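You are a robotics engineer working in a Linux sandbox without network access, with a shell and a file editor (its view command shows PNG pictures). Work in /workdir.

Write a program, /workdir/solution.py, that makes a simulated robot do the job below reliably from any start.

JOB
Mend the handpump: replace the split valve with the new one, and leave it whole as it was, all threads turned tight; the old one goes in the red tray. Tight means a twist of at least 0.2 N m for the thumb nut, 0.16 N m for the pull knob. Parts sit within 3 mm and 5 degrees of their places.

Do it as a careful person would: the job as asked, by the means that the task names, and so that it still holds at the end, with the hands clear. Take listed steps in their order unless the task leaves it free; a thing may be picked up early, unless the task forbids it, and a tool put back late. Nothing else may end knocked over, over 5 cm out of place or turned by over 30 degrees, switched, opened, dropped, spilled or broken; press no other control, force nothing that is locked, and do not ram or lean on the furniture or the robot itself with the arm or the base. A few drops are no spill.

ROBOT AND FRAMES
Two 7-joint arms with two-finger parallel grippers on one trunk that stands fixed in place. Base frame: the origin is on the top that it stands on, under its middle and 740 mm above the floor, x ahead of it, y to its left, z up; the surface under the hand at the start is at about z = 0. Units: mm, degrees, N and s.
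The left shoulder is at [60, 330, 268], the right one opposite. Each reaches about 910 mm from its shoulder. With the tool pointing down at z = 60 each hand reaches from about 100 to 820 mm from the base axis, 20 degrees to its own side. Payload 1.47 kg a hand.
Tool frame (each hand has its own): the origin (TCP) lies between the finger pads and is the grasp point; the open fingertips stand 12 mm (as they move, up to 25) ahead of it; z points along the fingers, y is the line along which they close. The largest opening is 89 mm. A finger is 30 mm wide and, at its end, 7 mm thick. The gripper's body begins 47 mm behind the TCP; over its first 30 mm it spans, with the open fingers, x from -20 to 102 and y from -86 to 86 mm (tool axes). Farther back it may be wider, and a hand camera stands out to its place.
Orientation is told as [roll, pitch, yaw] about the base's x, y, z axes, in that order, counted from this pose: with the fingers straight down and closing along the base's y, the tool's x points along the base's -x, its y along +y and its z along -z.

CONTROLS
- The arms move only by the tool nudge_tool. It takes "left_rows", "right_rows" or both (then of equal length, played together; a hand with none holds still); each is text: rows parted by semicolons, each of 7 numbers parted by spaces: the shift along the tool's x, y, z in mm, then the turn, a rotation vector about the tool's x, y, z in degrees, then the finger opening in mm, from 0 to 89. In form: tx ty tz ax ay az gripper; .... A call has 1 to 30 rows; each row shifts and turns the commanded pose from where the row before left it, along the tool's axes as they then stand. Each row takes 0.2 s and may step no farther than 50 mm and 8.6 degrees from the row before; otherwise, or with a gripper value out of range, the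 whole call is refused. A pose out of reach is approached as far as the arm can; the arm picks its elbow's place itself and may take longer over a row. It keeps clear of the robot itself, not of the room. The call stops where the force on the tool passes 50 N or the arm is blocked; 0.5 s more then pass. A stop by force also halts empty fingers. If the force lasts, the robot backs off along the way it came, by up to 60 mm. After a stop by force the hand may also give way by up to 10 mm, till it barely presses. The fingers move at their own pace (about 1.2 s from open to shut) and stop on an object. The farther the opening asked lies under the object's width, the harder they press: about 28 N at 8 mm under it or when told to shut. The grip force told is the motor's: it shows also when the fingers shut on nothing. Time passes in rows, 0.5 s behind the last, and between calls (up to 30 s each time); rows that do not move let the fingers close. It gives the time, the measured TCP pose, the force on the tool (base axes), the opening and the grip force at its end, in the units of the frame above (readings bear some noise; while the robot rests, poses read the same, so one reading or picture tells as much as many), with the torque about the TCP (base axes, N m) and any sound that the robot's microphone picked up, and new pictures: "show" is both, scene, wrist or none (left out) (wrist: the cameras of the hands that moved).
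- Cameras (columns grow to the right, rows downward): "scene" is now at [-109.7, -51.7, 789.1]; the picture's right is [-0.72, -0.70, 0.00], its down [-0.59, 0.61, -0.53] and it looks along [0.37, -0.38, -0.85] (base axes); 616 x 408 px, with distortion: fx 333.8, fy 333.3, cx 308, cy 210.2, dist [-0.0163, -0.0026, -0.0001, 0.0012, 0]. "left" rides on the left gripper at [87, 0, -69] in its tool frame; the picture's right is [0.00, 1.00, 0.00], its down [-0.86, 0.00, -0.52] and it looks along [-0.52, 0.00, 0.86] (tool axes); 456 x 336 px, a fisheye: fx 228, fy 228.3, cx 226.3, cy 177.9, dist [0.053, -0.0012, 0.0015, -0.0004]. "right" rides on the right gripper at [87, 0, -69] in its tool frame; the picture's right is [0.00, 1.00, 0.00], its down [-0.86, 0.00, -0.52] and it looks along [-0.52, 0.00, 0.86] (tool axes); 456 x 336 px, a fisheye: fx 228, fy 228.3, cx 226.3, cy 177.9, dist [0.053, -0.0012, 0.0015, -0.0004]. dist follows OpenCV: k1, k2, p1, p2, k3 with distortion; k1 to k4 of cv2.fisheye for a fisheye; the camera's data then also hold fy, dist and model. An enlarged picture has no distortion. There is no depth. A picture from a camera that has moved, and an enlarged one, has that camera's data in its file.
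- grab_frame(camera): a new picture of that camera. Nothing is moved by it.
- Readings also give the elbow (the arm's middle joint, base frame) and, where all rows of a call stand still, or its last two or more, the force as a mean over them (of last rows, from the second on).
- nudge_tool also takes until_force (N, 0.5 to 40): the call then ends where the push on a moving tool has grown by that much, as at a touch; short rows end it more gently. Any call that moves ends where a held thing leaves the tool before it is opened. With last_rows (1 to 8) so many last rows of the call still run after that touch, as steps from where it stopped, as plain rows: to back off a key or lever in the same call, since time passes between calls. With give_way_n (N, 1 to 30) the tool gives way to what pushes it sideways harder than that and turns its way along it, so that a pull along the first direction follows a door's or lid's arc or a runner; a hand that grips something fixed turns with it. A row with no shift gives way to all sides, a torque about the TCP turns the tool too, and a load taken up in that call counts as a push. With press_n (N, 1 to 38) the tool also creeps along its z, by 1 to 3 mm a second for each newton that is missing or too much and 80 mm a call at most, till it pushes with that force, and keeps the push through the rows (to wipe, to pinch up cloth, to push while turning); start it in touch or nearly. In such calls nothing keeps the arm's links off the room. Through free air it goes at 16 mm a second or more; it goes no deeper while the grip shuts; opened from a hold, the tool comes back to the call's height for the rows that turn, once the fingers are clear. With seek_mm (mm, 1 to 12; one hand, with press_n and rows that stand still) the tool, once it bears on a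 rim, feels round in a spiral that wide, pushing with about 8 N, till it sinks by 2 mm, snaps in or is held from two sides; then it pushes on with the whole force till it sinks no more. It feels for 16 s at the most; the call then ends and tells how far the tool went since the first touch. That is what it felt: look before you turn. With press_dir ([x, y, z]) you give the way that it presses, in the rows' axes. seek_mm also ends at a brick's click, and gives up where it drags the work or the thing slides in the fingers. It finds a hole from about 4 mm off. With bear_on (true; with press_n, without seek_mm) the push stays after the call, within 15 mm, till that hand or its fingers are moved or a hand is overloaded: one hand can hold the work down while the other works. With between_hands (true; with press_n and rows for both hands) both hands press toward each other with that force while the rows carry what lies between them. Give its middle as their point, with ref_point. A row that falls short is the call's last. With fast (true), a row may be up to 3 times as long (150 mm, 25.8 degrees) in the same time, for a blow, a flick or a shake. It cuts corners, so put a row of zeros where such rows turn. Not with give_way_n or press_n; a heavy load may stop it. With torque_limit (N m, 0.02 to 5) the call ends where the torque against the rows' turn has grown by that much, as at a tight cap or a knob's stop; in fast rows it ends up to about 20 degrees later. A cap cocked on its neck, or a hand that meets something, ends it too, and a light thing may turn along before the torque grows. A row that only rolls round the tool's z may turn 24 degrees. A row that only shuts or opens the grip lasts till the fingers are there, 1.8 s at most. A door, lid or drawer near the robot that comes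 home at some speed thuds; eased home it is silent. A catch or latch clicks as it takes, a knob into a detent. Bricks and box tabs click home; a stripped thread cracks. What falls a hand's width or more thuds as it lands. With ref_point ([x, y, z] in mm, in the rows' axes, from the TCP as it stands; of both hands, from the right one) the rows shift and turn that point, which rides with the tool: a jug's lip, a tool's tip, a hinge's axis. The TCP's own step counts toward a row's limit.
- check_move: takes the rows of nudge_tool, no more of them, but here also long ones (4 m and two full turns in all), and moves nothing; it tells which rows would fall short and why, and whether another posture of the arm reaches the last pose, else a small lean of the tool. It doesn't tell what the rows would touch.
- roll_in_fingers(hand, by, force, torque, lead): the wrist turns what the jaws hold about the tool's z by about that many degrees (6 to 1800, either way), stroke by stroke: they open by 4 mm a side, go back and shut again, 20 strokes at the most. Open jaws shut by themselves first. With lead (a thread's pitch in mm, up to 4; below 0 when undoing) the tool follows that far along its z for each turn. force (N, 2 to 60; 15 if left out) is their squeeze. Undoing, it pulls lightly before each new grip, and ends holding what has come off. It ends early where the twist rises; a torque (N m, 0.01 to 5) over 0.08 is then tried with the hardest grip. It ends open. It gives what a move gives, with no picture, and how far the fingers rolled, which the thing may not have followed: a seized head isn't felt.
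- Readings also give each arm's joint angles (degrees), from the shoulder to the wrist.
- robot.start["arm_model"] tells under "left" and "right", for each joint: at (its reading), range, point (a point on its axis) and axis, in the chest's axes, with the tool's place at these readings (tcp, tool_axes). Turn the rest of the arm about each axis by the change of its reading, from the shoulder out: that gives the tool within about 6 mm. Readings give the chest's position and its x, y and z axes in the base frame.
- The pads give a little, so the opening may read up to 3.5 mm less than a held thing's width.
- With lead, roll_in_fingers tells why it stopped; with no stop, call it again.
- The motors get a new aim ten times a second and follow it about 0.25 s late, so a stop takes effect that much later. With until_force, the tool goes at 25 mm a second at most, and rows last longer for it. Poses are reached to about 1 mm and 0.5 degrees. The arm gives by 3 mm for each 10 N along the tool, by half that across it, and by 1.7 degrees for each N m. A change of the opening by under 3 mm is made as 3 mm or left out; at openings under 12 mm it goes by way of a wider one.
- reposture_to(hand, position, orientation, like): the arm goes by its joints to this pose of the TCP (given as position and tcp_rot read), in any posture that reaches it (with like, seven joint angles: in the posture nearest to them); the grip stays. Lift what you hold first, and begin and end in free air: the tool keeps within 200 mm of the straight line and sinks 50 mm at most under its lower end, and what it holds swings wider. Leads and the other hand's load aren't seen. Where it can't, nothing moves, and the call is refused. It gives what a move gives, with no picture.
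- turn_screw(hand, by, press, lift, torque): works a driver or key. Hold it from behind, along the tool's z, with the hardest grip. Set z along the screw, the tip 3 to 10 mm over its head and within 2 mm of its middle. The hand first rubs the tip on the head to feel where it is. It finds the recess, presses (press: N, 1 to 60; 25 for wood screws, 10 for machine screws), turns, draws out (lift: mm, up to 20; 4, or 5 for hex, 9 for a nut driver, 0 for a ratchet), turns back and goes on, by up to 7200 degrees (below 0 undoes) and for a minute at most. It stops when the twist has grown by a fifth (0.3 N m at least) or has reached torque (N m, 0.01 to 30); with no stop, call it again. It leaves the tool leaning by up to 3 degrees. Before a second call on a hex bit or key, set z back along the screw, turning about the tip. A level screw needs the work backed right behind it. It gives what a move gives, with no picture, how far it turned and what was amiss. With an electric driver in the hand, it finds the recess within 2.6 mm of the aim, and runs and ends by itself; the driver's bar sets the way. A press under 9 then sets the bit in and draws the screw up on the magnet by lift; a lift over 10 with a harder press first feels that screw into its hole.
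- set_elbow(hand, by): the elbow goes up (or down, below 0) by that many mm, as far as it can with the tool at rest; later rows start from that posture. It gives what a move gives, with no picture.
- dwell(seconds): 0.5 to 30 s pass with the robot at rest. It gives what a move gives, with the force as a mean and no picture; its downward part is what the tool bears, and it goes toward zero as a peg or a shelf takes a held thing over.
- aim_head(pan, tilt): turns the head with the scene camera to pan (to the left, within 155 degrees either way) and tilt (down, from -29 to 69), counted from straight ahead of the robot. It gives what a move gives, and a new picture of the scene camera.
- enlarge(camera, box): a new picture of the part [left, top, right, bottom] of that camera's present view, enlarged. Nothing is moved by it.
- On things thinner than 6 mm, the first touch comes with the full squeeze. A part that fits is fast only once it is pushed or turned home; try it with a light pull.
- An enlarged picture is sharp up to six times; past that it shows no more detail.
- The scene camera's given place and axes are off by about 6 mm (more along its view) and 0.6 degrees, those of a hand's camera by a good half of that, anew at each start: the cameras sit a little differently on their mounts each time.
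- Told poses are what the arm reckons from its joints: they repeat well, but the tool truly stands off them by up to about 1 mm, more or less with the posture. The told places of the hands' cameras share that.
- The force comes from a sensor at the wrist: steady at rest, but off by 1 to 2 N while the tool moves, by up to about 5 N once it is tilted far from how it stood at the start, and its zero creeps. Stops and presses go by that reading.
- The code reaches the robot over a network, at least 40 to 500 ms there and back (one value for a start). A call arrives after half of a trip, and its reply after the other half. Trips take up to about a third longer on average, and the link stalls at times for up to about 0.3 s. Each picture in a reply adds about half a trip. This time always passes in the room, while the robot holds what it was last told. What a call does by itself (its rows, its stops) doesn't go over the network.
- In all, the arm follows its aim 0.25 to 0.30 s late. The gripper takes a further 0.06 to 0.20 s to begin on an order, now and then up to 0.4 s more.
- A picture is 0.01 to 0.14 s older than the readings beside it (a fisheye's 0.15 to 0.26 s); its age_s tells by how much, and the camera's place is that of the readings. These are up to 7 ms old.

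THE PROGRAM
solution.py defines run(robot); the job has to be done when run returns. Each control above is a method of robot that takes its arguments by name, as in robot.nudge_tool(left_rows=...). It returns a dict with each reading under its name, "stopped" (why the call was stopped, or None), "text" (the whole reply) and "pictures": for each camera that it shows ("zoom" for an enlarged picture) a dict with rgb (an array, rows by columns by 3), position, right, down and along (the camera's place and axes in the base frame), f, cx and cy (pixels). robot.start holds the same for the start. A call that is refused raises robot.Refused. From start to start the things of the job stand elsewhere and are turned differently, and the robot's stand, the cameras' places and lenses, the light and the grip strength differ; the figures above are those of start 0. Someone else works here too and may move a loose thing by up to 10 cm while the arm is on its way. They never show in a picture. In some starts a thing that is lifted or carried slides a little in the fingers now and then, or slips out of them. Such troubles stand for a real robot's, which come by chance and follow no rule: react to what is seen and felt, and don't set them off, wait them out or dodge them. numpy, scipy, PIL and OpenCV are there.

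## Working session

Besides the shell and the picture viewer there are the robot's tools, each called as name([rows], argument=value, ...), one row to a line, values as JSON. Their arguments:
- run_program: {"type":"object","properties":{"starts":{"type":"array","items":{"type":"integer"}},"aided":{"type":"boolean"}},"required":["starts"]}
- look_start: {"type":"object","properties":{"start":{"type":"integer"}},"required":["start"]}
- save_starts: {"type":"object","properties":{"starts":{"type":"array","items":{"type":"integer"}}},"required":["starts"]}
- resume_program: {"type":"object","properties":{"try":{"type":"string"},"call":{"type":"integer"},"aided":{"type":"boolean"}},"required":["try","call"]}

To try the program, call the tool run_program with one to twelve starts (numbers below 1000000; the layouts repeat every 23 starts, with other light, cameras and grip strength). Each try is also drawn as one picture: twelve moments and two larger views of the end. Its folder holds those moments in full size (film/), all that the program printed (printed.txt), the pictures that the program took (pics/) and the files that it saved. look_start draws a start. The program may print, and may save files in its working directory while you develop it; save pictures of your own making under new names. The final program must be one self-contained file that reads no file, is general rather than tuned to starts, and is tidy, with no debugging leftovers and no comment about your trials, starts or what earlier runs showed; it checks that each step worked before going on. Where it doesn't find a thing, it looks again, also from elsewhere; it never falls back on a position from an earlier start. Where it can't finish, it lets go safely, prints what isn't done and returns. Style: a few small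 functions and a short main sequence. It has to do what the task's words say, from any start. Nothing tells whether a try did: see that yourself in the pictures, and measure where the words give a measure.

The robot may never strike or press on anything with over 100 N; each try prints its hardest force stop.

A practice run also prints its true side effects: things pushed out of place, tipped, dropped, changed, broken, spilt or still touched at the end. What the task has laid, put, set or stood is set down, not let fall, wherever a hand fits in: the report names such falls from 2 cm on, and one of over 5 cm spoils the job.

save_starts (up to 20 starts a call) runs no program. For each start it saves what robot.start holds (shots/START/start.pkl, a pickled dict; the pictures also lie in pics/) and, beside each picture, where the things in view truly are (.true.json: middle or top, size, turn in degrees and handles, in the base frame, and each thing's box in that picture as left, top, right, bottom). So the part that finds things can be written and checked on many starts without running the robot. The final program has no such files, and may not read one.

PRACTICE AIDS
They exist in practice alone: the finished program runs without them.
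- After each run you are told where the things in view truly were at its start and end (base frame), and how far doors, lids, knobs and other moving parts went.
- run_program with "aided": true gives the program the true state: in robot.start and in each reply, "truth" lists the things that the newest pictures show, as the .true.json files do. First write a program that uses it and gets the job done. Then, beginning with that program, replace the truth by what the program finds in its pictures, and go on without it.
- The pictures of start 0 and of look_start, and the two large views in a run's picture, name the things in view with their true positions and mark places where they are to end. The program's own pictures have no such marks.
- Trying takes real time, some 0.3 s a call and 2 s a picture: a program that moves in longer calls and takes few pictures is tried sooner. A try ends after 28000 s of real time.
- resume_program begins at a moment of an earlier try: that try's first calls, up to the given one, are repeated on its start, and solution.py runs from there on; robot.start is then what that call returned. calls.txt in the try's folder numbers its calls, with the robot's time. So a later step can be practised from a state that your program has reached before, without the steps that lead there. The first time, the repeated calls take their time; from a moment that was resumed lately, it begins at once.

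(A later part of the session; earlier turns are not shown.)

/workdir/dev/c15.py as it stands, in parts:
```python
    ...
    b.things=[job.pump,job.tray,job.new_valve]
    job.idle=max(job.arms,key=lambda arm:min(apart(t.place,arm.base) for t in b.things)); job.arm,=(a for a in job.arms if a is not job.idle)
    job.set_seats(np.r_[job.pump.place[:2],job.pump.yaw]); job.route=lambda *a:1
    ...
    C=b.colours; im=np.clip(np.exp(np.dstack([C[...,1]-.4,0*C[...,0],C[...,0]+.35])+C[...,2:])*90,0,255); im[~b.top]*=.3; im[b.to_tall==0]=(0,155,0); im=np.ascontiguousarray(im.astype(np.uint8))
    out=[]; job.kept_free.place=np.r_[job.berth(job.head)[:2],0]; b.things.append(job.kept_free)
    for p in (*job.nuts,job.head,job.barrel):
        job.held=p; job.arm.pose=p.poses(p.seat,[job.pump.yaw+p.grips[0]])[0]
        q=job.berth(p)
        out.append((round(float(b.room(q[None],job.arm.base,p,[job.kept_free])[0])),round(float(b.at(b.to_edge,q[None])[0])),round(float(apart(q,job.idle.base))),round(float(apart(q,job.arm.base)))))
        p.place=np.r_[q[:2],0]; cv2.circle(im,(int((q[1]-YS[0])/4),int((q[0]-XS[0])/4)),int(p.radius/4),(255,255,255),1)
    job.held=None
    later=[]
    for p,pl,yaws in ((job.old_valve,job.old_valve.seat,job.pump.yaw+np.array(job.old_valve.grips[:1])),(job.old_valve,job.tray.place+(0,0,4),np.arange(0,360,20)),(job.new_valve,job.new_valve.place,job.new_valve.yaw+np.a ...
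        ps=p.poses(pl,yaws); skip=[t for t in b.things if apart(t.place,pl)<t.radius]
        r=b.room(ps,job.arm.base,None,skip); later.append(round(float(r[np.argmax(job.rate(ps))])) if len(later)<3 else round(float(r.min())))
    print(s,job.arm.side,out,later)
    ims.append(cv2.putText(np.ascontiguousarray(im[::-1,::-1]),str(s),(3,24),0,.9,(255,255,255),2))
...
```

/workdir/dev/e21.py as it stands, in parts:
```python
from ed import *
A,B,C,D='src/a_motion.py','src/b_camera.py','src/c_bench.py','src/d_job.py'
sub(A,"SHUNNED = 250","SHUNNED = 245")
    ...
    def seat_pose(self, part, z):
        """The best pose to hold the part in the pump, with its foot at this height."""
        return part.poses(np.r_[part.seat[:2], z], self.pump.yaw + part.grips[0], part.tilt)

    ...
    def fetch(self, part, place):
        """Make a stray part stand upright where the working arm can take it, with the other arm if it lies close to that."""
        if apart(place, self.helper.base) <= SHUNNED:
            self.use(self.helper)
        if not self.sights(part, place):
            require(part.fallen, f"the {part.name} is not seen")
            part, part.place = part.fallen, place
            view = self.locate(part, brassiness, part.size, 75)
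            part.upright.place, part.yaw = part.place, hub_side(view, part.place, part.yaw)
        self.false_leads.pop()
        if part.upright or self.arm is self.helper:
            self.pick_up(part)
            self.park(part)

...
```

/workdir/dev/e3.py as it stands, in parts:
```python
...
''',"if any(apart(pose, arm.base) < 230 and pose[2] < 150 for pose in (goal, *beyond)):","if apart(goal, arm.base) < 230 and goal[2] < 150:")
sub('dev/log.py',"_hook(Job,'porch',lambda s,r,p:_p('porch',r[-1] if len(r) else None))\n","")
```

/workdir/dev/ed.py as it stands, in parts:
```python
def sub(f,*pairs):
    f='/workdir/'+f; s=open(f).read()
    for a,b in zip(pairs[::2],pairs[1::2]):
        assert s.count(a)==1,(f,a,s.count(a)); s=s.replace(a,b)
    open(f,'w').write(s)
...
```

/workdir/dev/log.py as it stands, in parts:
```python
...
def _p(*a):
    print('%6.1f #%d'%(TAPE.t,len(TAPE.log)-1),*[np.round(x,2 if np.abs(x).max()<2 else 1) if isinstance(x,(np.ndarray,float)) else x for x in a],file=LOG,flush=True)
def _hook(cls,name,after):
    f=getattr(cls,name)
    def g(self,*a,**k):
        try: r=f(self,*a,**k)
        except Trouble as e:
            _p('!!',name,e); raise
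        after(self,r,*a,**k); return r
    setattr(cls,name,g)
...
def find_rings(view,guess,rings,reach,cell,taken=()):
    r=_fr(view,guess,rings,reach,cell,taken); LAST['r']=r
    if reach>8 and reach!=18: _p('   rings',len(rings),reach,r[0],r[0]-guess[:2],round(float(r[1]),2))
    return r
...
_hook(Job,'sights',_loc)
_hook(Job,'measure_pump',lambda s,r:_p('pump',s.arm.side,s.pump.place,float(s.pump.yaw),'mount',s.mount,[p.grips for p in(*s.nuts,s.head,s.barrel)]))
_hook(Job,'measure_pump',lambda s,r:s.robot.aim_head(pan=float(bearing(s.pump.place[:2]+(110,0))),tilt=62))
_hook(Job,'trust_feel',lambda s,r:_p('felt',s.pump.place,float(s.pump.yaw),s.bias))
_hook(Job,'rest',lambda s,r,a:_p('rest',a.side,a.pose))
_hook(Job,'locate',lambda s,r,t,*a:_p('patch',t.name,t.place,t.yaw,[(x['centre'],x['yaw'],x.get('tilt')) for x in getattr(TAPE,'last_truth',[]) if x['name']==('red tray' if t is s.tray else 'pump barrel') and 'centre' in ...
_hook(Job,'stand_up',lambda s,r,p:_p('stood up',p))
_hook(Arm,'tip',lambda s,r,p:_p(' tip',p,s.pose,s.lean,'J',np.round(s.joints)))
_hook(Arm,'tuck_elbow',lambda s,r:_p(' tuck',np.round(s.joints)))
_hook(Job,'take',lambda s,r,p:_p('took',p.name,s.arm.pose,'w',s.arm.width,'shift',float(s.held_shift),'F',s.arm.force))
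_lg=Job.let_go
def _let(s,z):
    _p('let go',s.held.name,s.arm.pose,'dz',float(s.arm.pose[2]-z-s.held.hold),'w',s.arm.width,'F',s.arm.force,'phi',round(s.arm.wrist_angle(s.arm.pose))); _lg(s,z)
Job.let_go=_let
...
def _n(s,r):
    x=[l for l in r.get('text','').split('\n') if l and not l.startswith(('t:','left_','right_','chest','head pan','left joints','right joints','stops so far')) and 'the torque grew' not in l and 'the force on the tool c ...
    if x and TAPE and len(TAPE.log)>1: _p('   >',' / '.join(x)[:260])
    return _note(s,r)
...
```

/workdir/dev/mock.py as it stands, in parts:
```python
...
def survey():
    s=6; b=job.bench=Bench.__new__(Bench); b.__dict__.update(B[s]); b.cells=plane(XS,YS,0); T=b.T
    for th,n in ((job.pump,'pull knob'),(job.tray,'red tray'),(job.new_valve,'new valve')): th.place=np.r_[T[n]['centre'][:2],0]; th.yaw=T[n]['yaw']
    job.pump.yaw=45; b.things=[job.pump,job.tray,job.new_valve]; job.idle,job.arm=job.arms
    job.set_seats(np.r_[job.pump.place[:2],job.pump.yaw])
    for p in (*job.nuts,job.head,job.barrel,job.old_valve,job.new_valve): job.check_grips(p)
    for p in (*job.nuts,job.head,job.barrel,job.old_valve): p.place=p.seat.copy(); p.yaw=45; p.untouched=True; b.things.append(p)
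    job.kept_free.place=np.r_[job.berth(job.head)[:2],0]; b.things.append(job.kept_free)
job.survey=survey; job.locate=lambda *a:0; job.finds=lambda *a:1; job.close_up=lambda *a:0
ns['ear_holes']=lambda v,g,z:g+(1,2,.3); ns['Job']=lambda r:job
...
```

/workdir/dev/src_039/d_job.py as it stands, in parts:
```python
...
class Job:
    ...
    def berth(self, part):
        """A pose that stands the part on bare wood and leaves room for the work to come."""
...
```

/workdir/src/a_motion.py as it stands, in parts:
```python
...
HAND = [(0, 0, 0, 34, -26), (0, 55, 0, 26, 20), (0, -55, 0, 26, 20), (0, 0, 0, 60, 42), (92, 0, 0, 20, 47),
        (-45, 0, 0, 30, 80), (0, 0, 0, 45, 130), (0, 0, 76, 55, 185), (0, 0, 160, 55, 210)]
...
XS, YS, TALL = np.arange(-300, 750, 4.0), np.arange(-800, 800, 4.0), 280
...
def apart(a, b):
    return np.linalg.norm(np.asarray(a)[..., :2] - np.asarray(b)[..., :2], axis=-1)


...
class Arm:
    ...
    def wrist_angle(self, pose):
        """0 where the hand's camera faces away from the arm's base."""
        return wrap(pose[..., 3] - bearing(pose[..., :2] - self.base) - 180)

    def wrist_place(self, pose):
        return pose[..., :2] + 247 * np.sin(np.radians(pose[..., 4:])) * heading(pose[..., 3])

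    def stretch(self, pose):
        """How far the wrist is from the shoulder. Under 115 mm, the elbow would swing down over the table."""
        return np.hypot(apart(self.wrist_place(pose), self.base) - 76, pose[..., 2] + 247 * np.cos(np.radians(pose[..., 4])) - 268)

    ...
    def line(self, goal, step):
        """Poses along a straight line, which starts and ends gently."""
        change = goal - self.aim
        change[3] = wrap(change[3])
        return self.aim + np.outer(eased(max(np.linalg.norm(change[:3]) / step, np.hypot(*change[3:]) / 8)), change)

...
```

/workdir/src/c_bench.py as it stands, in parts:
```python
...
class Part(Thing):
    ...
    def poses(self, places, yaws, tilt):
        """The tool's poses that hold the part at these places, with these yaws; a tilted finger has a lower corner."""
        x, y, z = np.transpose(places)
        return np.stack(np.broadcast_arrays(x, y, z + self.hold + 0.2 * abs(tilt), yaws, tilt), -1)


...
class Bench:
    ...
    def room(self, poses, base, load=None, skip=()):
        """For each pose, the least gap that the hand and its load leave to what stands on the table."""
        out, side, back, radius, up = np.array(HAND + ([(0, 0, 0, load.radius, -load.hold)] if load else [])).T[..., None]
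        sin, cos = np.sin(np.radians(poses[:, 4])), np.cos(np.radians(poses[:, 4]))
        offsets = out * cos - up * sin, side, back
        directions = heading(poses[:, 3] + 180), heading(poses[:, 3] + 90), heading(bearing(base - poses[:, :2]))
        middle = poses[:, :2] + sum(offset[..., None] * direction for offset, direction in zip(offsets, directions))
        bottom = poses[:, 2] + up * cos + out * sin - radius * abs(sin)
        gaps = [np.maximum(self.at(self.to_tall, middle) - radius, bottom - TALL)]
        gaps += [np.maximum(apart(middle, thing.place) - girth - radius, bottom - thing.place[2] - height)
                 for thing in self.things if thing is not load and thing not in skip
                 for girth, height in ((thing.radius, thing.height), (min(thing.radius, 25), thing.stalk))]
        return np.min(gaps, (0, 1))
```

```bash
cd /workdir && cat > dev/e22.py <<'E'
from ed import *
D='src/d_job.py'
sub(D,"            part, part.place = part.fallen, place\n","            part = part.fallen\n            part.place = place\n")
L='dev/log.py'
sub(L,"'mount',s.mount,[p.grips for p in(*s.nuts,s.head,s.barrel)]","'mount',s.arm.mount,[(p.grips,p.tilt) for p in(*s.nuts,s.head,s.barrel,s.new_valve)]","s.bias))","s.arm.bias))",
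"_hook(Arm,'tip',lambda s,r,p:_p(' tip',p,s.pose,s.lean,'J',np.round(s.joints)))\n","""_hook(Job,'fetch',lambda s,r,p,q:_p('fetched',p.name,q))
_hook(Job,'recover',lambda s,r,p:_p('recovered',p.name,p.place))
_hook(Bench,'find_brass',lambda s,r,*a:_p('brass at',r))
""","_hook(Job,'take',","_hook(Job,'pick_up',","if reach>8 and reach!=18:","if reach>8 and reach!=18 and len(rings)!=4:","'stops so far'))","'stops so far','hardest press'))",
"'F',s.arm.force,'phi',round(s.arm.wrist_angle(s.arm.pose)))","'F',s.arm.force,'phi',round(s.arm.wrist_angle(s.arm.pose)),'J',np.round(s.arm.joints[1:4]))",
"x['name']==('red tray' if t is s.tray else 'pump barrel')","x['name']==('red tray' if t is s.tray else 'pump barrel' if 'barrel' in t.name else 'thumb nut')")
sub('dev/mock.py',"job.idle,job.arm=job.arms","job.helper,job.worker=job.arms; job.arm=job.worker","job.berth(job.head)","job.berth(job.head,0)","job.close_up=lambda *a:0","Arm.close_up=lambda *a:0")
sub('dev/c15.py',"job.idle=max(job.arms,key=lambda arm:min(apart(t.place,arm.base) for t in b.things)); job.arm,=(a for a in job.arms if a is not job.idle)","job.worker,job.idle=sorted(job.arms,key=lambda arm:min(apart(t.place,arm.base) for t in b.things)); job.arm=job.worker",
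"job.berth(job.head)","job.berth(job.head,0)","p.poses(p.seat,[job.pump.yaw+p.grips[0]])[0]","job.seat_pose(p,p.seat[2])","q=job.berth(p)\n","q=job.berth(p,0)\n","p.poses(pl,yaws)","p.poses(pl,yaws,0)",
"    job.held=None\n","""    tips=[]
    for f in (job.barrel.fallen,job.nuts[0].fallen):
      for tilt in (51,66):
        job.held=f
        try:
            q=job.berth(f,tilt); tips.append((int(b.room(q[None],job.arm.base,f,[f.upright])[0]),int(job.arm.wrist_angle(q)),int(job.arm.stretch(q))))
            if tilt==51: cv2.line(im,*[(int((w[1]-YS[0])/4),int((w[0]-XS[0])/4)) for w in (q,job.arm.wrist_place(q))],(0,255,255) if f.radius>20 else (255,255,0),1)
        except Trouble as e: tips.append(None)
    job.held=None
""","print(s,job.arm.side,out,later)","print(s,job.arm.side,[o[0] for o in out],job.barrel.tilt,job.old_valve.tilt,job.old_valve.grips,tips)")
E
cd dev && python3 e22.py && python3 mock.py 2>&1 | tail -5 && python3 c15.py 2>&1 | head -30
```

```text
The pump is mended.
466 {'first thumb nut': 147.0, 'second thumb nut': 147.0}
0 right [41, 24, 39, 36] 0 -9 [-33, -147] [(32, 132, 674), (32, 132, 708), (37, 128, 424), (34, 128, 464)]
1 right [38, 37, 39, 44] 0 0 [147, -147] [(25, 52, 324), (35, -118, 644), (35, -124, 640), (35, -118, 646)]
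2 right [37, 38, 52, 38] 0 0 [-33, 33, -147] [(35, 63, 424), (39, 93, 544), (38, 56, 349), (38, 56, 359)]
3 right [32, 22, 46, 33] 0 0 [-147, 147, -33] [(11, 114, 634), (8, 113, 655), (18, 52, 330), (22, 112, 532)]
4 right [35, 36, 36, 48] 0 0 [-147, -33, 147] [(37, 111, 527), (32, 111, 557), (18, 101, 312), (24, 107, 343)]
5 right [38, 36, 36, 38] 0 -9 [-33, -147] [(34, 57, 374), (34, 118, 580), (40, 56, 405), (32, 55, 407)]
6 right [41, 32, 46, 33] 0 0 [-147, 147, -33] [(8, 82, 495), (15, 142, 684), (15, 124, 582), (13, 124, 616)]
7 right [41, 40, 39, 53] 0 -9 [-33, -147] [(20, 27, 289), (28, 115, 617), (19, 102, 367), (10, 41, 222)]
8 right [36, 40, 42, 37] 0 0 [-147, 147, -33] [(29, 132, 674), (38, -137, 717), (40, 116, 524), (31, 115, 549)]
9 right [38, 39, 36, 38] 0 -9 [-33, -147] [(35, 86, 468), (34, 86, 500), (38, 82, 527), (35, 82, 544)]
10 right [35, 38, 39, 39] 0 0 [-147, -33, 147] [(36, 31, 377), (35, 59, 450), (36, 127, 620), (41, -132, 697)]
11 right [39, 35, 46, 15] 0 0 [-147, 147, -33] [(8, 87, 553), (8, -95, 601), (21, 121, 648), (19, 121, 679)]
12 right [36, 40, 45, 39] 0 0 [-33, 33, -147] [(34, -27, 237), (34, -31, 306), (34, 83, 465), (35, 85, 508)]
13 left [32, 30, 45, 14] 0 0 [33, -33] [(8, 72, 189), (13, -89, 286), (9, -64, 191), (11, -154, 422)]
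14 right [54, 34, 36, 35] 0 0 [-33, 147, -147] [(35, 116, 624), (35, 128, 676), (35, 131, 639), (39, 128, 678)]
15 right [38, 21, 70, 25] 0 0 [-147, 147, -33] [(8, 130, 306), (8, 146, 366), (11, 53, 262), (13, 54, 267)]
16 right [45, 37, 41, 39] 0 0 [-147, -33, 147] [(36, 107, 565), (37, 108, 616), (37, 106, 554), (35, 108, 618)]
17 right [34, 42, 48, 33] -9 -9 [-147] [(20, 110, 533), (23, 135, 564), (39, 102, 272), (34, 100, 310)]
18 left [32, 40, 44, 21] 0 0 [33, -33] [(8, -113, 630), (9, 117, 353), (30, 115, 320), (29, 115, 361)]
19 right [35, 34, 46, 33] 0 0 [-147, 147, -33] [(8, 81, 461), (15, 142, 667), (8, -108, 450), (15, -104, 488)]
20 left [37, 38, 47, 37] 0 0 [33, -33] [(27, -83, 540), (28, -113, 658), (34, -130, 483), (29, -129, 543)]
21 right [37, 44, 36, 33] 0 0 [-33, 33, -147] [(35, 63, 424), (39, 93, 544), (35, 63, 425), (39, 93, 546)]
22 left [34, 38, 45, 29] 0 0 [33, -33] [(24, 126, 318), (24, -108, 328), (32, -108, 381), (11, -107, 392)]
```

View /workdir/view/a.png

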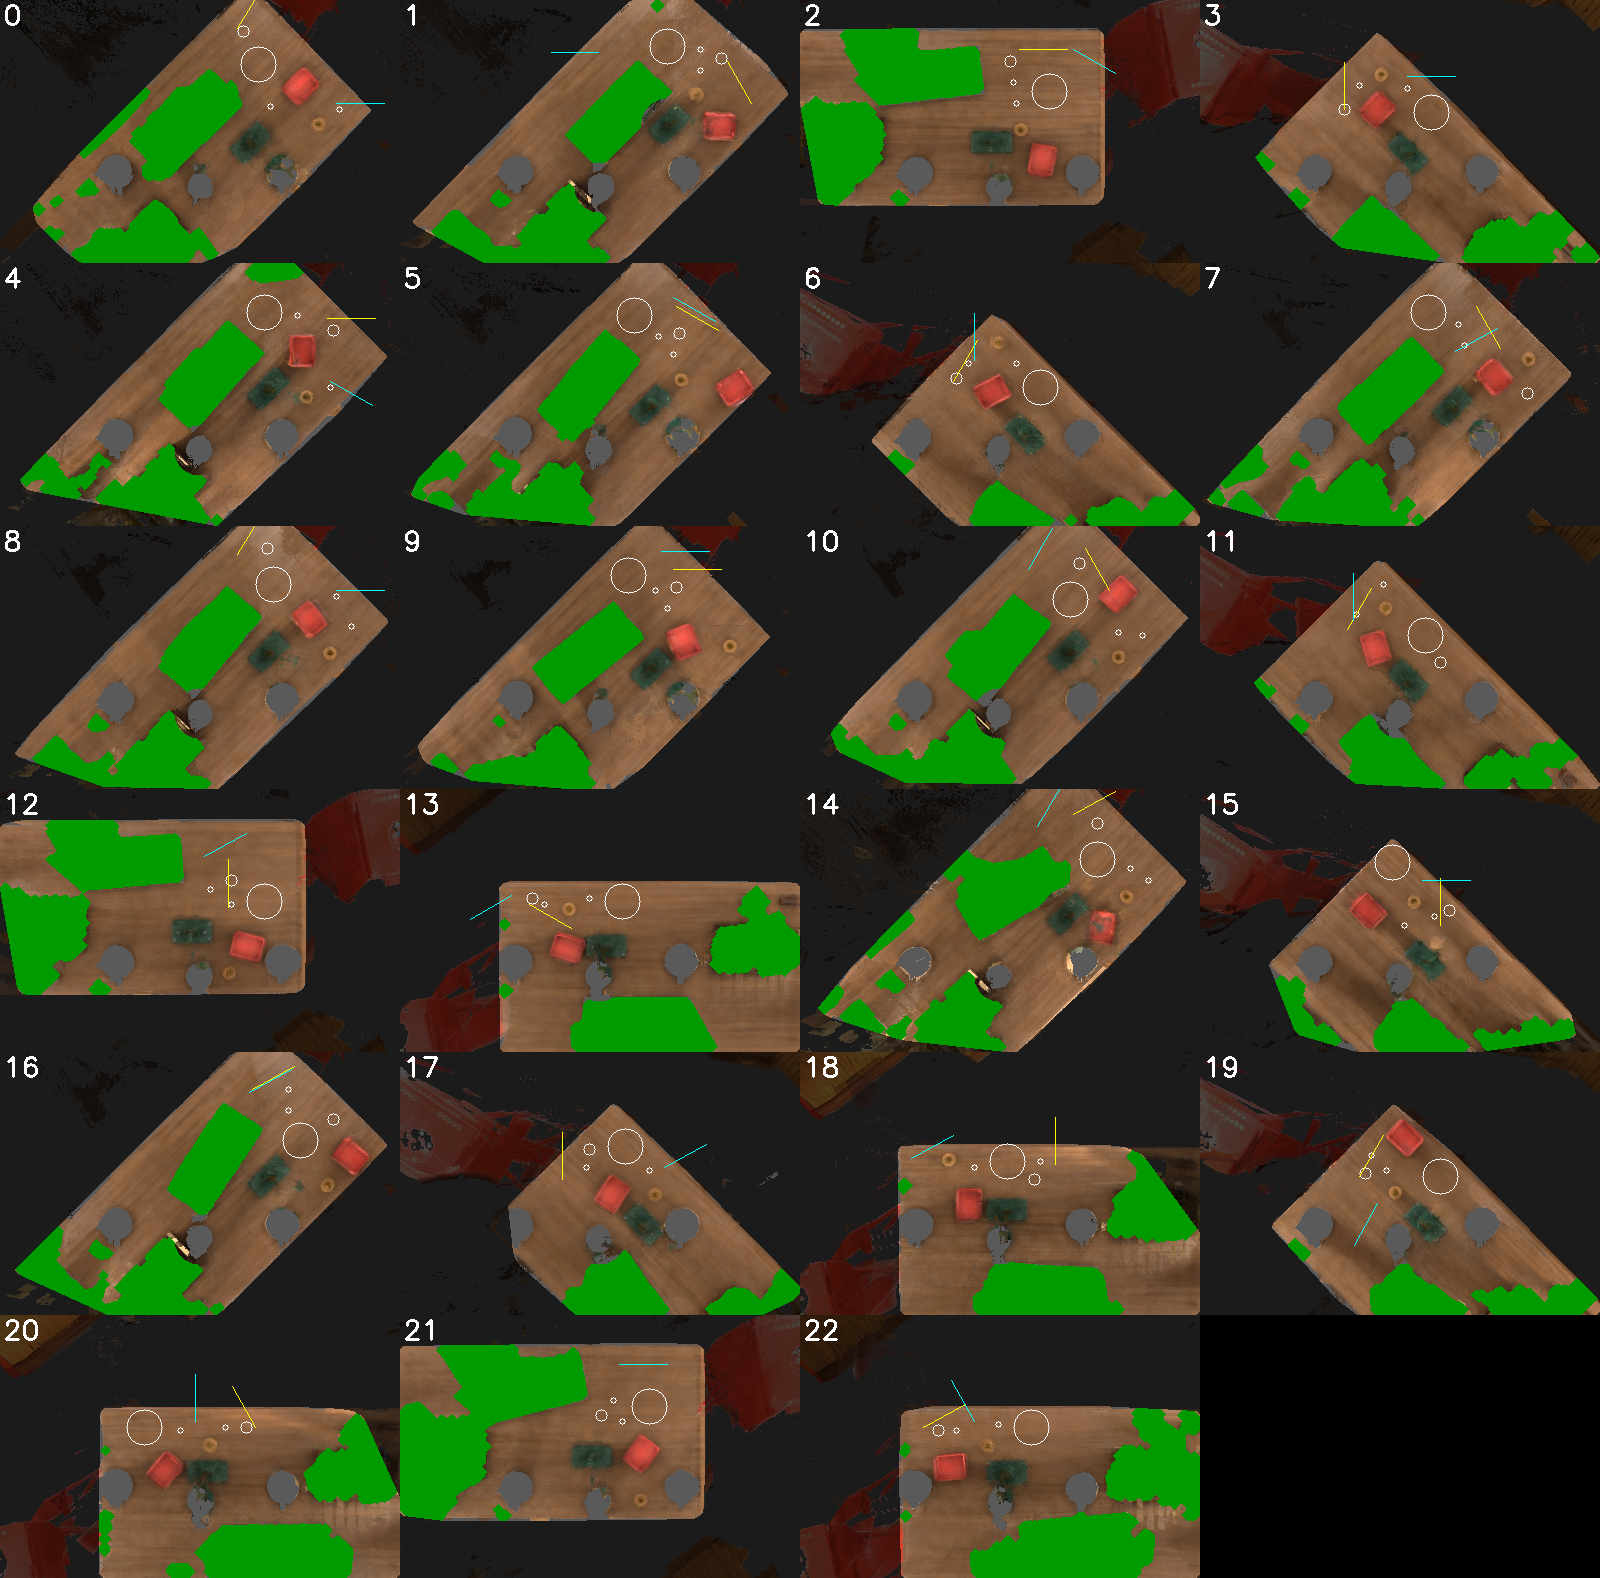

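```bash
cd /workdir && cat > dev/e23.py <<'E'
from ed import *
C='src/c_bench.py'
sub(C,"        sin, cos = np.sin(np.radians(poses[:, 4])), np.cos(np.radians(poses[:, 4]))\n","        tilt = np.outer(np.arange(len(up)) < len(HAND), np.radians(poses[:, 4]))\n        sin, cos = np.sin(tilt), np.cos(tilt)\n")
E
cd dev && python3 e23.py && python3 mock.py 2>&1 | tail -2 && python3 c15.py 2>&1 | sed 's/.*\] \[(/(/' | head -30 | cut -c1-40 | paste - - - ; cd .. && ./mk2.sh dev/log.py
```

```text
The pump is mended.
466 {'first thumb nut': 147.0, 'second thumb nut': 147.0}
(32, 132, 674), (32, 132, 708), (37, 128	(24, 79, 414), (35, -118, 644), (35, -12	(35, 63, 424), (35, 115, 616), (38, 56, 
(11, 114, 634), (8, 113, 655), (18, 52, 	(34, 109, 520), (37, 109, 549), (18, 101	(35, 57, 363), (37, 56, 388), (40, 56, 4
(8, 82, 495), (15, 142, 684), (15, 124, 	(36, 79, 202), (33, 79, 242), (19, 102, 	(29, 132, 674), (38, -133, 711), (40, 11
(35, 84, 453), (37, 84, 485), (38, 82, 5	(36, 31, 377), (35, 59, 450), (36, 127, 	(8, 87, 553), (11, 144, 733), (21, 121, 
(34, -27, 237), (34, -31, 306), (34, 83,	(8, 99, 256), (22, -86, 279), (9, -64, 1	(35, 131, 638), (37, 130, 674), (35, 131
(16, 116, 279), (15, 116, 322), (11, 53,	(37, 106, 553), (37, 108, 616), (37, 106	(20, 110, 533), (23, 135, 564), (39, 102
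(18, 87, 244), (13, 117, 353), (30, 115,	(8, 81, 461), (15, 142, 667), (8, -108, 	(27, -83, 540), (28, -113, 658), (34, -1
(35, 63, 424), (39, 93, 544), (35, 63, 4	(34, 126, 318), (24, -104, 313), (32, -1	
```

run_program(starts=[17,23,81,88,91,71,14,26,25,43,5,21], aided=true)

```text
start 17: the program ran to its end; ended at 613 s after 399 calls; force stops 0; side effects: none; picture: runs/041_start17/film.png
truly, at the start (base frame, mm): new valve middle [180.0, -224.0, 10.0], turned -152.0 degrees; pump barrel middle [64.0, -177.0, 62.0], turned 45.0 degrees; spout head middle [79.0, -192.0, 111.0], turned 45.0 degrees; red gasket middle [64.0, -177.0, 136.0], turned 45.0 degrees; guide plate middle [64.0, -177.0, 151.0], turned 45.0 degrees; thumb nut middle [27.0, -214.0, 155.0], turned 45.0 degrees; thumb nut middle [100.0, -140.0, 155.0], turned 45.0 degrees; pull knob middle [64.0, -177.0, 197.0], turned 45.0 degrees; red tray top [185.0, -52.0, 4.0], turned 148.0 degrees; red tray middle [185.0, -52.0, 12.0], turned 148.0 degrees
truly, at the end (base frame, mm): new valve middle [180.0, -224.0, 10.0], turned -152.0 degrees; pump barrel middle [64.0, -177.0, 62.0], turned 45.0 degrees; spout head middle [79.0, -192.0, 111.0], turned 45.0 degrees; guide plate middle [64.0, -177.0, 151.0], turned 45.0 degrees; thumb nut middle [27.0, -214.0, 155.0], turned 171.0 degrees; thumb nut middle [287.0, 53.0, 8.0], turned 54.0 degrees; pull knob middle [64.0, -177.0, 197.0], turned 45.0 degrees; red tray top [185.0, -52.0, 4.0], turned 148.0 degrees
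find the pump, the new valve and the tray: the arm cannot reach the second thumb nut
take off the second nut: the arm was stopped: out of reach
take off the second nut: the arm was stopped: out of reach
take off the second nut: the arm was stopped: out of reach
take off the second nut: the arm was stopped: out of reach
take off the second nut: the arm was stopped: out of reach
take off the second nut: the arm was stopped: out of reach
take off the second nut: the arm was stopped: out of reach
take off the second nut: the arm was stopped: out of reach
clear the hand: the arm was stopped: out of reach
clear the hand: the arm was stopped: out of reach
clear the hand: the arm was stopped: out of reach
clear the hand: the arm was stopped: out of reach
clear the hand: the arm was stopped: out of reach
clear the hand: the arm was stopped: out of reach
clear the hand: the arm was stopped: out of reach
clear the hand: the arm was stopped: out of reach
let go: the arm was stopped: out of reach
let go: the arm was stopped: out of reach
let go: the arm was stopped: out of reach
let go: the arm was stopped: out of reach
let go: the arm was stopped: out of reach
let go: the arm was stopped: out of reach
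let go: the arm was stopped: out of reach
let go: the arm was stopped: out of reach
Not done: take off the second nut; note where the rods were felt; lift off the head; lift out the barrel; put the split valve in the tray; put in the new valve; put back the barrel; put back the head; run down the second nut; run down the first nut; make the first nut snug; tighten the second nut; tighten the first nut; try the second nut again
sim 613 real 576 calls 400

start 23: the program ran to its end; ended at 895 s after 395 calls; force stops 0; side effects: none; picture: runs/041_start23/film.png
truly, at the start (base frame, mm): new valve middle [251.0, -476.0, 10.0], turned -101.0 degrees; pump barrel middle [177.0, -205.0, 62.0], turned -45.0 degrees; pump plunger middle [177.0, -205.0, 115.0], turned -45.0 degrees; spout head middle [161.0, -220.0, 111.0], turned -45.0 degrees; red gasket middle [177.0, -205.0, 136.0], turned -45.0 degrees; guide plate middle [177.0, -205.0, 151.0], turned -45.0 degrees; thumb nut middle [140.0, -168.0, 155.0], turned -45.0 degrees; thumb nut middle [214.0, -242.0, 155.0], turned -45.0 degrees; pull knob middle [177.0, -205.0, 197.0], turned -45.0 degrees; red tray top [403.0, -403.0, 4.0], turned -45.0 degrees; leaflet middle [224.0, 45.0, 133.0], turned -41.0 degrees; red tray middle [403.0, -403.0, 12.0], turned -45.0 degrees
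truly, at the end (base frame, mm): new valve middle [251.0, -476.0, 10.0], turned -101.0 degrees; pump barrel middle [312.0, -296.0, 34.0], turned -146.0 degrees; pump plunger middle [448.0, -209.0, 73.0], turned -45.0 degrees; spout head middle [434.0, -224.0, 23.0], turned -45.0 degrees; red gasket middle [449.0, -208.0, 48.0], turned -45.0 degrees; guide plate middle [448.0, -209.0, 62.0], turned -45.0 degrees; thumb nut middle [563.0, -140.0, 8.0], turned -155.0 degrees; thumb nut middle [528.0, -320.0, 8.0], turned 15.0 degrees; pull knob middle [446.0, -211.0, 154.0], turned -45.0 degrees; split valve middle [177.0, -205.0, 34.0], turned -45.0 degrees; red tray top [403.0, -403.0, 4.0], turned -45.0 degrees; leaflet middle [224.0, 45.0, 133.0], turned -41.0 degrees
put the split valve in the tray: something is in the hand's way
put the split valve in the tray: something is in the hand's way
put the split valve in the tray: something is in the hand's way
put the split valve in the tray: something is in the hand's way
put the split valve in the tray: something is in the hand's way
put the split valve in the tray: something is in the hand's way
put the split valve in the tray: something is in the hand's way
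put the split valve in the tray: something is in the hand's way
Not done: put the split valve in the tray; put in the new valve; put back the barrel; put back the head; run down the second nut; run down the first nut; make the first nut snug; tighten the second nut; tighten the first nut; try the second nut again
sim 895 real 781 calls 396

start 81: the program ran to its end; ended at 1502 s after 766 calls; force stops 0; side effects: none; picture: runs/041_start81/film.png
truly, at the start (base frame, mm): new valve middle [13.0, -121.0, 10.0], turned -3.0 degrees; pump barrel middle [180.0, 30.0, 62.0], turned -90.0 degrees; spout head middle [158.0, 30.0, 111.0], turned -90.0 degrees; red gasket middle [180.0, 30.0, 136.0], turned -90.0 degrees; guide plate middle [180.0, 30.0, 151.0], turned -90.0 degrees; thumb nut middle [180.0, 82.0, 155.0], turned -90.0 degrees; thumb nut middle [180.0, -22.0, 155.0], turned -90.0 degrees; pull knob middle [180.0, 30.0, 197.0], turned -90.0 degrees; red tray top [120.0, -191.0, 4.0], turned 76.0 degrees; leaflet middle [462.0, 278.0, 133.0], turned -86.0 degrees
truly, at the end (base frame, mm): new valve middle [180.0, 31.0, 34.0], turned -89.0 degrees; pump barrel middle [181.0, 30.0, 62.0], turned -90.0 degrees; spout head middle [159.0, 30.0, 111.0], turned -90.0 degrees; red gasket middle [181.0, 30.0, 136.0], turned -90.0 degrees; guide plate middle [181.0, 30.0, 151.0], turned -90.0 degrees; thumb nut middle [180.0, 82.0, 155.0], turned -45.0 degrees; thumb nut middle [180.0, -22.0, 155.0], turned -121.0 degrees; pull knob middle [181.0, 30.0, 197.0], turned -91.0 degrees; split valve middle [117.0, -195.0, 14.0], turned -88.0 degrees; red tray top [120.0, -191.0, 4.0], turned 76.0 degrees; end wall middle [128.0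, 651.0, 53.0], turned -90.0 degrees; feeder tub middle [6.0, 620.0, 47.0], turned 0.0 degrees; yellow front wall middle [192.0, 697.0, 53.0], turned -180.0 degrees; white long wall middle [192.0, 739.0, 53.0], turned -180.0 degrees; queen excluder middle [108.0, 528.0, 54.0], turned 0.0 degrees; comb frame middle [220.0, 582.0, 60.0], turned -90.0 degrees
The pump is mended.
sim 1502 real 1534 calls 767

start 88: the program ran to its end; ended at 1430 s after 792 calls; force stops 0; side effects: none; picture: runs/041_start88/film.png
truly, at the start (base frame, mm): new valve middle [187.0, 14.0, 10.0], turned -152.0 degrees; pump barrel middle [64.0, -106.0, 62.0], turned 45.0 degrees; spout head middle [79.0, -121.0, 111.0], turned 45.0 degrees; red gasket middle [64.0, -106.0, 136.0], turned 45.0 degrees; guide plate middle [64.0, -106.0, 151.0], turned 45.0 degrees; thumb nut middle [27.0, -143.0, 155.0], turned 45.0 degrees; thumb nut middle [100.0, -69.0, 155.0], turned 45.0 degrees; pull knob middle [64.0, -106.0, 197.0], turned 45.0 degrees; red tray top [405.0, -23.0, 4.0], turned -133.0 degrees; red tray middle [405.0, -23.0, 12.0], turned -133.0 degrees
truly, at the end (base frame, mm): new valve middle [64.0, -105.0, 33.0], turned 44.0 degrees; pump barrel middle [64.0, -106.0, 62.0], turned 45.0 degrees; spout head middle [78.0, -121.0, 111.0], turned 45.0 degrees; guide plate middle [63.0, -105.0, 151.0], turned 45.0 degrees; thumb nut middle [27.0, -143.0, 155.0], turned 60.0 degrees; thumb nut middle [100.0, -69.0, 155.0], turned 36.0 degrees; pull knob middle [64.0, -106.0, 197.0], turned 45.0 degrees; split valve middle [405.0, -24.0, 14.0], turned 7.0 degrees; red tray top [405.0, -23.0, 4.0], turned -133.0 degrees
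put in the new valve: the fingers missed the new valve
The pump is mended.
sim 1430 real 1430 calls 793

start 91: the program ran to its end; ended at 1436 s after 788 calls; force stops 0; side effects: none; picture: runs/041_start91/film.png
truly, at the start (base frame, mm): new valve middle [224.0, 47.0, 10.0], turned 89.0 degrees; pump barrel middle [120.0, -30.0, 62.0], turned 90.0 degrees; pump plunger middle [120.0, -30.0, 115.0], turned 90.0 degrees; spout head middle [142.0, -30.0, 111.0], turned 90.0 degrees; red gasket middle [120.0, -30.0, 136.0], turned 90.0 degrees; guide plate middle [120.0, -30.0, 151.0], turned 90.0 degrees; thumb nut middle [120.0, -82.0, 155.0], turned 90.0 degrees; thumb nut middle [120.0, 22.0, 155.0], turned 90.0 degrees; pull knob middle [120.0, -30.0, 197.0], turned 90.0 degrees; red tray top [145.0, 192.0, 4.0], turned 95.0 degrees; red tray middle [145.0, 192.0, 12.0], turned 95.0 degrees
truly, at the end (base frame, mm): pump barrel middle [120.0, -31.0, 62.0], turned 90.0 degrees; spout head middle [141.0, -30.0, 111.0], turned 90.0 degrees; guide plate middle [119.0, -30.0, 151.0], turned 90.0 degrees; thumb nut middle [120.0, -82.0, 155.0], turned 137.0 degrees; thumb nut middle [120.0, 22.0, 155.0], turned 115.0 degrees; pull knob middle [120.0, -30.0, 197.0], turned 90.0 degrees; split valve middle [142.0, 197.0, 14.0], turned 89.0 degrees; red tray top [145.0, 192.0, 4.0], turned 95.0 degrees; end wall middle [44.0, -651.0, 53.0], turned 90.0 degrees; comb frame middle [80.0, -582.0, 60.0], turned 90.0 degrees; yellow front wall middle [108.0, -697.0, 53.0], turned 0.0 degrees; white long wall middle [108.0, -739.0, 53.0], turned 0.0 degrees; comb frame middle [80.0, -546.0, 60.0], turned 90.0 degrees; end wall middle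 [172.0, -651.0, 53.0], turned 90.0 degrees; comb frame middle [80.0, -510.0, 60.0], turned 90.0 degrees; comb frame middle [80.0, -474.0, 60.0], turned 90.0 degrees
run down the first nut: the arm was stopped: stopped in row 6 (left hand): the held thing left the tool; the commanded pose is now the measured one
The pump is mended.
sim 1436 real 1507 calls 789

start 71: the program ran to its end; ended at 1549 s after 845 calls; force stops 0; side effects: none; picture: runs/041_start71/film.png
truly, at the start (base frame, mm): new valve middle [230.0, -87.0, 10.0], turned 90.0 degrees; pump barrel middle [180.0, 30.0, 62.0], turned -90.0 degrees; spout head middle [158.0, 30.0, 111.0], turned -90.0 degrees; red gasket middle [180.0, 30.0, 136.0], turned -90.0 degrees; guide plate middle [180.0, 30.0, 151.0], turned -90.0 degrees; thumb nut middle [180.0, 82.0, 155.0], turned -90.0 degrees; thumb nut middle [180.0, -22.0, 155.0], turned -90.0 degrees; pull knob middle [180.0, 30.0, 197.0], turned -90.0 degrees; red tray top [111.0, -170.0, 4.0], turned -10.0 degrees; leaflet middle [445.0, 280.0, 133.0], turned -83.0 degrees
truly, at the end (base frame, mm): new valve middle [180.0, 31.0, 34.0], turned -89.0 degrees; pump barrel middle [180.0, 31.0, 62.0], turned -90.0 degrees; spout head middle [159.0, 30.0, 111.0], turned -90.0 degrees; red gasket middle [181.0, 30.0, 136.0], turned -90.0 degrees; guide plate middle [181.0, 30.0, 151.0], turned -90.0 degrees; thumb nut middle [180.0, 82.0, 155.0], turned -60.0 degrees; thumb nut middle [180.0, -22.0, 155.0], turned -71.0 degrees; pull knob middle [181.0, 30.0, 197.0], turned -91.0 degrees; split valve middle [111.0, -175.0, 14.0], turned -50.0 degrees; red tray top [111.0, -170.0, 4.0], turned -10.0 degrees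; feeder tub middle [6.0, 620.0, 47.0], turned 0.0 degrees; yellow front wall middle [192.0, 697.0, 53.0], turned -180.0 degrees; white long wall middle [192.0, 739.0, 53.0], turned -180.0 degrees; entrance gate middle [2.0, 760.0, 32.0], turned -90.0 degrees; queen excluder middle [108.0, 528.0, 54.0], turned 0.0 degrees; comb frame middle [220.0, 582.0, 60.0], turned -90.0 degrees
take off the second nut: the arm was stopped: stopped in row 4 (right hand): the held thing left the tool; the commanded pose is now the measured one
put back the barrel: the fingers missed the barrel
run down the first nut: the arm was stopped: stopped in row 18 (right hand): the held thing left the tool; the commanded pose is now the measured one
The pump is mended.
sim 1549 real 1487 calls 846

start 14: the program ran to its end; ended at 1470 s after 779 calls; force stops 0; side effects: none; picture: runs/041_start14/film.png
truly, at the start (base frame, mm): new valve middle [316.0, -511.0, 10.0], turned -178.0 degrees; pump barrel middle [247.0, -276.0, 62.0], turned -45.0 degrees; spout head middle [232.0, -291.0, 111.0], turned -45.0 degrees; red gasket middle [247.0, -276.0, 136.0], turned -45.0 degrees; guide plate middle [247.0, -276.0, 151.0], turned -45.0 degrees; thumb nut middle [211.0, -239.0, 155.0], turned -45.0 degrees; thumb nut middle [284.0, -313.0, 155.0], turned -45.0 degrees; pull knob middle [247.0, -276.0, 197.0], turned -45.0 degrees; red tray top [198.0, -414.0, 4.0], turned -8.0 degrees; leaflet middle [326.0, -54.0, 133.0], turned -60.0 degrees; red tray middle [198.0, -414.0, 12.0], turned -8.0 degrees
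truly, at the end (base frame, mm): new valve middle [248.0, -276.0, 33.0], turned -44.0 degrees; pump barrel middle [248.0, -276.0, 62.0], turned -45.0 degrees; spout head middle [233.0, -291.0, 111.0], turned -45.0 degrees; red gasket middle [248.0, -275.0, 136.0], turned -45.0 degrees; guide plate middle [248.0, -275.0, 151.0], turned -45.0 degrees; thumb nut middle [211.0, -239.0, 155.0], turned -17.0 degrees; thumb nut middle [284.0, -313.0, 155.0], turned -31.0 degrees; pull knob middle [248.0, -275.0, 197.0], turned -45.0 degrees; split valve middle [197.0, -408.0, 14.0], turned 132.0 degrees; leaflet middle [326.0, -54.0, 133.0], turned -60.0 degrees
The pump is mended.
sim 1470 real 1499 calls 780

start 26: the program ran to its end; ended at 1608 s after 801 calls; force stops 0; side effects: none; picture: runs/041_start26/film.png
truly, at the start (base frame, mm): new valve middle [450.0, 71.0, 10.0], turned -32.0 degrees; pump barrel middle [134.0, -35.0, 62.0], turned 45.0 degrees; spout head middle [150.0, -51.0, 111.0], turned 45.0 degrees; red gasket middle [134.0, -35.0, 136.0], turned 45.0 degrees; guide plate middle [134.0, -35.0, 151.0], turned 45.0 degrees; thumb nut middle [98.0, -72.0, 155.0], turned 45.0 degrees; thumb nut middle [171.0, 1.0, 155.0], turned 45.0 degrees; pull knob middle [134.0, -35.0, 197.0], turned 45.0 degrees; red tray top [308.0, 83.0, 4.0], turned -45.0 degrees; red tray middle [308.0, 83.0, 12.0], turned -45.0 degrees
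truly, at the end (base frame, mm): new valve middle [134.0, -36.0, 34.0], turned 44.0 degrees; pump barrel middle [134.0, -35.0, 62.0], turned 45.0 degrees; spout head middle [149.0, -51.0, 111.0], turned 45.0 degrees; guide plate middle [134.0, -35.0, 151.0], turned 45.0 degrees; thumb nut middle [98.0, -72.0, 155.0], turned 73.0 degrees; thumb nut middle [171.0, 1.0, 155.0], turned 37.0 degrees; pull knob middle [133.0, -36.0, 197.0], turned 45.0 degrees; split valve middle [310.0, 85.0, 14.0], turned 7.0 degrees; red tray top [308.0, 84.0, 4.0], turned -45.0 degrees; red tray middle [308.0, 84.0, 12.0], turned -45.0 degrees
The pump is mended.
sim 1608 real 1635 calls 802

start 25: the program ran to its end; ended at 1470 s after 756 calls; force stops 0; side effects: none; picture: runs/041_start25/film.png
truly, at the start (base frame, mm): new valve middle [230.0, -87.0, 10.0], turned 90.0 degrees; pump barrel middle [180.0, 30.0, 62.0], turned -90.0 degrees; spout head middle [158.0, 30.0, 111.0], turned -90.0 degrees; red gasket middle [180.0, 30.0, 136.0], turned -90.0 degrees; guide plate middle [180.0, 30.0, 151.0], turned -90.0 degrees; thumb nut middle [180.0, 82.0, 155.0], turned -90.0 degrees; thumb nut middle [180.0, -22.0, 155.0], turned -90.0 degrees; pull knob middle [180.0, 30.0, 197.0], turned -90.0 degrees; red tray top [111.0, -170.0, 4.0], turned -10.0 degrees; leaflet middle [445.0, 280.0, 133.0], turned -83.0 degrees
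truly, at the end (base frame, mm): new valve middle [180.0, 31.0, 34.0], turned -89.0 degrees; pump barrel middle [181.0, 31.0, 62.0], turned -90.0 degrees; spout head middle [158.0, 31.0, 111.0], turned -90.0 degrees; red gasket middle [180.0, 30.0, 136.0], turned -90.0 degrees; guide plate middle [181.0, 30.0, 151.0], turned -90.0 degrees; thumb nut middle [180.0, 82.0, 155.0], turned -49.0 degrees; thumb nut middle [180.0, -22.0, 155.0], turned -81.0 degrees; pull knob middle [181.0, 31.0, 197.0], turned -90.0 degrees; split valve middle [111.0, -175.0, 14.0], turned -51.0 degrees; red tray top [111.0, -170.0, 4.0], turned -10.0 degrees; end wall middle [128.0, 651.0, 53.0], turned -90.0 degrees; feeder tub middle [6.0, 620.0, 47.0], turned 0.0 degrees; yellow front wall middle [192.0, 697.0, 53.0], turned -180.0 degrees; white long wall middle [192.0, 739.0, 53.0], turned -180.0 degrees; entrance gate middle [2.0, 760.0, 32.0], turned -90.0 degrees; queen excluder middle [108.0, 528.0, 54.0], turned 0.0 degrees
put the split valve in the tray: the arm was stopped: stopped in row 7 (right hand): the held thing left the tool; the commanded pose is now the measured one
The pump is mended.
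sim 1470 real 1463 calls 757

start 43: the program ran to its end; ended at 1673 s after 765 calls; force stops 0; side effects: none; picture: runs/041_start43/film.png
truly, at the start (base frame, mm): new valve middle [227.0, -39.0, 10.0], turned -136.0 degrees; pump barrel middle [120.0, -30.0, 62.0], turned 90.0 degrees; spout head middle [142.0, -30.0, 111.0], turned 90.0 degrees; red gasket middle [120.0, -30.0, 136.0], turned 90.0 degrees; guide plate middle [120.0, -30.0, 151.0], turned 90.0 degrees; thumb nut middle [120.0, -82.0, 155.0], turned 90.0 degrees; thumb nut middle [120.0, 22.0, 155.0], turned 90.0 degrees; pull knob middle [120.0, -30.0, 197.0], turned 90.0 degrees; red tray top [126.0, 138.0, 4.0], turned -41.0 degrees
truly, at the end (base frame, mm): pump barrel middle [120.0, -30.0, 62.0], turned 89.0 degrees; spout head middle [141.0, -30.0, 111.0], turned 90.0 degrees; red gasket middle [119.0, -30.0, 136.0], turned 90.0 degrees; guide plate middle [119.0, -30.0, 151.0], turned 90.0 degrees; thumb nut middle [120.0, -82.0, 155.0], turned 140.0 degrees; thumb nut middle [120.0, 22.0, 155.0], turned 89.0 degrees; pull knob middle [120.0, -31.0, 197.0], turned 90.0 degrees; split valve middle [121.0, 131.0, 14.0], turned 107.0 degrees; red tray top [126.0, 138.0, 4.0], turned -41.0 degrees; end wall middle [44.0, -651.0, 53.0], turned 90.0 degrees; comb frame middle [80.0, -582.0, 60.0], turned 90.0 degrees; yellow front wall middle [108.0, -697.0, 53.0], turned 0.0 degrees; white long wall middle [108.0, -739.0, 53.0], turned 0.0 degrees; comb frame middle [80.0, -546.0, 60.0], turned 90.0 degrees; end wall middle [172.0, -651.0, 53.0], turned 90.0 degrees; comb frame middle [80.0, -510.0, 60.0], turned 90.0 degrees
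The pump is mended.
sim 1673 real 1694 calls 766

start 5: the program ran to its end; ended at 853 s after 416 calls; force stops 0; side effects: none; picture: runs/041_start5/film.png
truly, at the start (base frame, mm): new valve middle [278.0, -328.0, 10.0], turned -148.0 degrees; pump barrel middle [177.0, -205.0, 62.0], turned -45.0 degrees; spout head middle [161.0, -220.0, 111.0], turned -45.0 degrees; red gasket middle [177.0, -205.0, 136.0], turned -45.0 degrees; guide plate middle [177.0, -205.0, 151.0], turned -45.0 degrees; thumb nut middle [140.0, -168.0, 155.0], turned -45.0 degrees; thumb nut middle [214.0, -242.0, 155.0], turned -45.0 degrees; pull knob middle [177.0, -205.0, 197.0], turned -45.0 degrees; red tray top [248.0, -537.0, 4.0], turned 123.0 degrees; leaflet middle [230.0, 43.0, 133.0], turned -36.0 degrees
truly, at the end (base frame, mm): new valve middle [278.0, -328.0, 10.0], turned -148.0 degrees; pump barrel middle [372.0, -441.0, 34.0], turned -178.0 degrees; pump plunger middle [449.0, -220.0, 72.0], turned -45.0 degrees; spout head middle [433.0, -236.0, 23.0], turned -45.0 degrees; red gasket middle [449.0, -221.0, 48.0], turned -45.0 degrees; guide plate middle [449.0, -220.0, 62.0], turned -46.0 degrees; thumb nut middle [457.0, -367.0, 8.0], turned 172.0 degrees; thumb nut middle [373.0, -356.0, 8.0], turned -13.0 degrees; pull knob middle [449.0, -220.0, 154.0], turned -45.0 degrees; split valve middle [176.0, -205.0, 34.0], turned -44.0 degrees; red tray top [248.0, -537.0, 4.0], turned 123.0 degrees; leaflet middle [230.0, 43.0, 133.0], turned -36.0 degrees
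lift out the barrel: the arm was stopped: stopped in row 5 (right hand): the held thing left the tool; the commanded pose is now the measured one
put the split valve in the tray: something is in the hand's way
put the split valve in the tray: something is in the hand's way
put the split valve in the tray: something is in the hand's way
put the split valve in the tray: something is in the hand's way
put the split valve in the tray: something is in the hand's way
put the split valve in the tray: something is in the hand's way
put the split valve in the tray: something is in the hand's way
put the split valve in the tray: something is in the hand's way
Not done: put the split valve in the tray; put in the new valve; put back the barrel; put back the head; run down the second nut; run down the first nut; make the first nut snug; tighten the second nut; tighten the first nut; try the second nut again
sim 853 real 744 calls 417

start 21: the program ran to its end; ended at 1464 s after 772 calls; force stops 0; side effects: none; picture: runs/041_start21/film.png
truly, at the start (base frame, mm): new valve middle [4.0, -168.0, 10.0], turned -68.0 degrees; pump barrel middle [180.0, 30.0, 62.0], turned -90.0 degrees; spout head middle [158.0, 30.0, 111.0], turned -90.0 degrees; red gasket middle [180.0, 30.0, 136.0], turned -90.0 degrees; guide plate middle [180.0, 30.0, 151.0], turned -90.0 degrees; thumb nut middle [180.0, 82.0, 155.0], turned -90.0 degrees; thumb nut middle [180.0, -22.0, 155.0], turned -90.0 degrees; pull knob middle [180.0, 30.0, 197.0], turned -90.0 degrees; red tray top [194.0, -170.0, 4.0], turned -38.0 degrees; leaflet middle [456.0, 271.0, 133.0], turned -76.0 degrees
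truly, at the end (base frame, mm): new valve middle [180.0, 31.0, 34.0], turned -90.0 degrees; pump barrel middle [180.0, 29.0, 62.0], turned -89.0 degrees; spout head middle [159.0, 30.0, 111.0], turned -90.0 degrees; red gasket middle [181.0, 30.0, 136.0], turned -90.0 degrees; guide plate middle [180.0, 30.0, 151.0], turned -91.0 degrees; thumb nut middle [180.0, 82.0, 155.0], turned -75.0 degrees; thumb nut middle [180.0, -22.0, 155.0], turned -86.0 degrees; pull knob middle [180.0, 30.0, 197.0], turned -91.0 degrees; split valve middle [195.0, -169.0, 14.0], turned -88.0 degrees; red tray top [194.0, -170.0, 4.0], turned -38.0 degrees; end wall middle [128.0, 651.0, 53.0], turned -90.0 degrees; feeder tub middle [6.0, 620.0, 47.0], turned 0.0 degrees; yellow front wall middle [192.0, 697.0, 53.0], turned -180.0 degrees; white long wall middle [192.0, 739.0, 53.0], turned -180.0 degrees; entrance gate middle [2.0, 760.0, 32.0], turned -90.0 degrees; queen excluder middle [108.0, 528.0, 54.0], turned 0.0 degrees
put in the new valve: the valve is held the wrong way round
The pump is mended.
sim 1464 real 1453 calls 773
```

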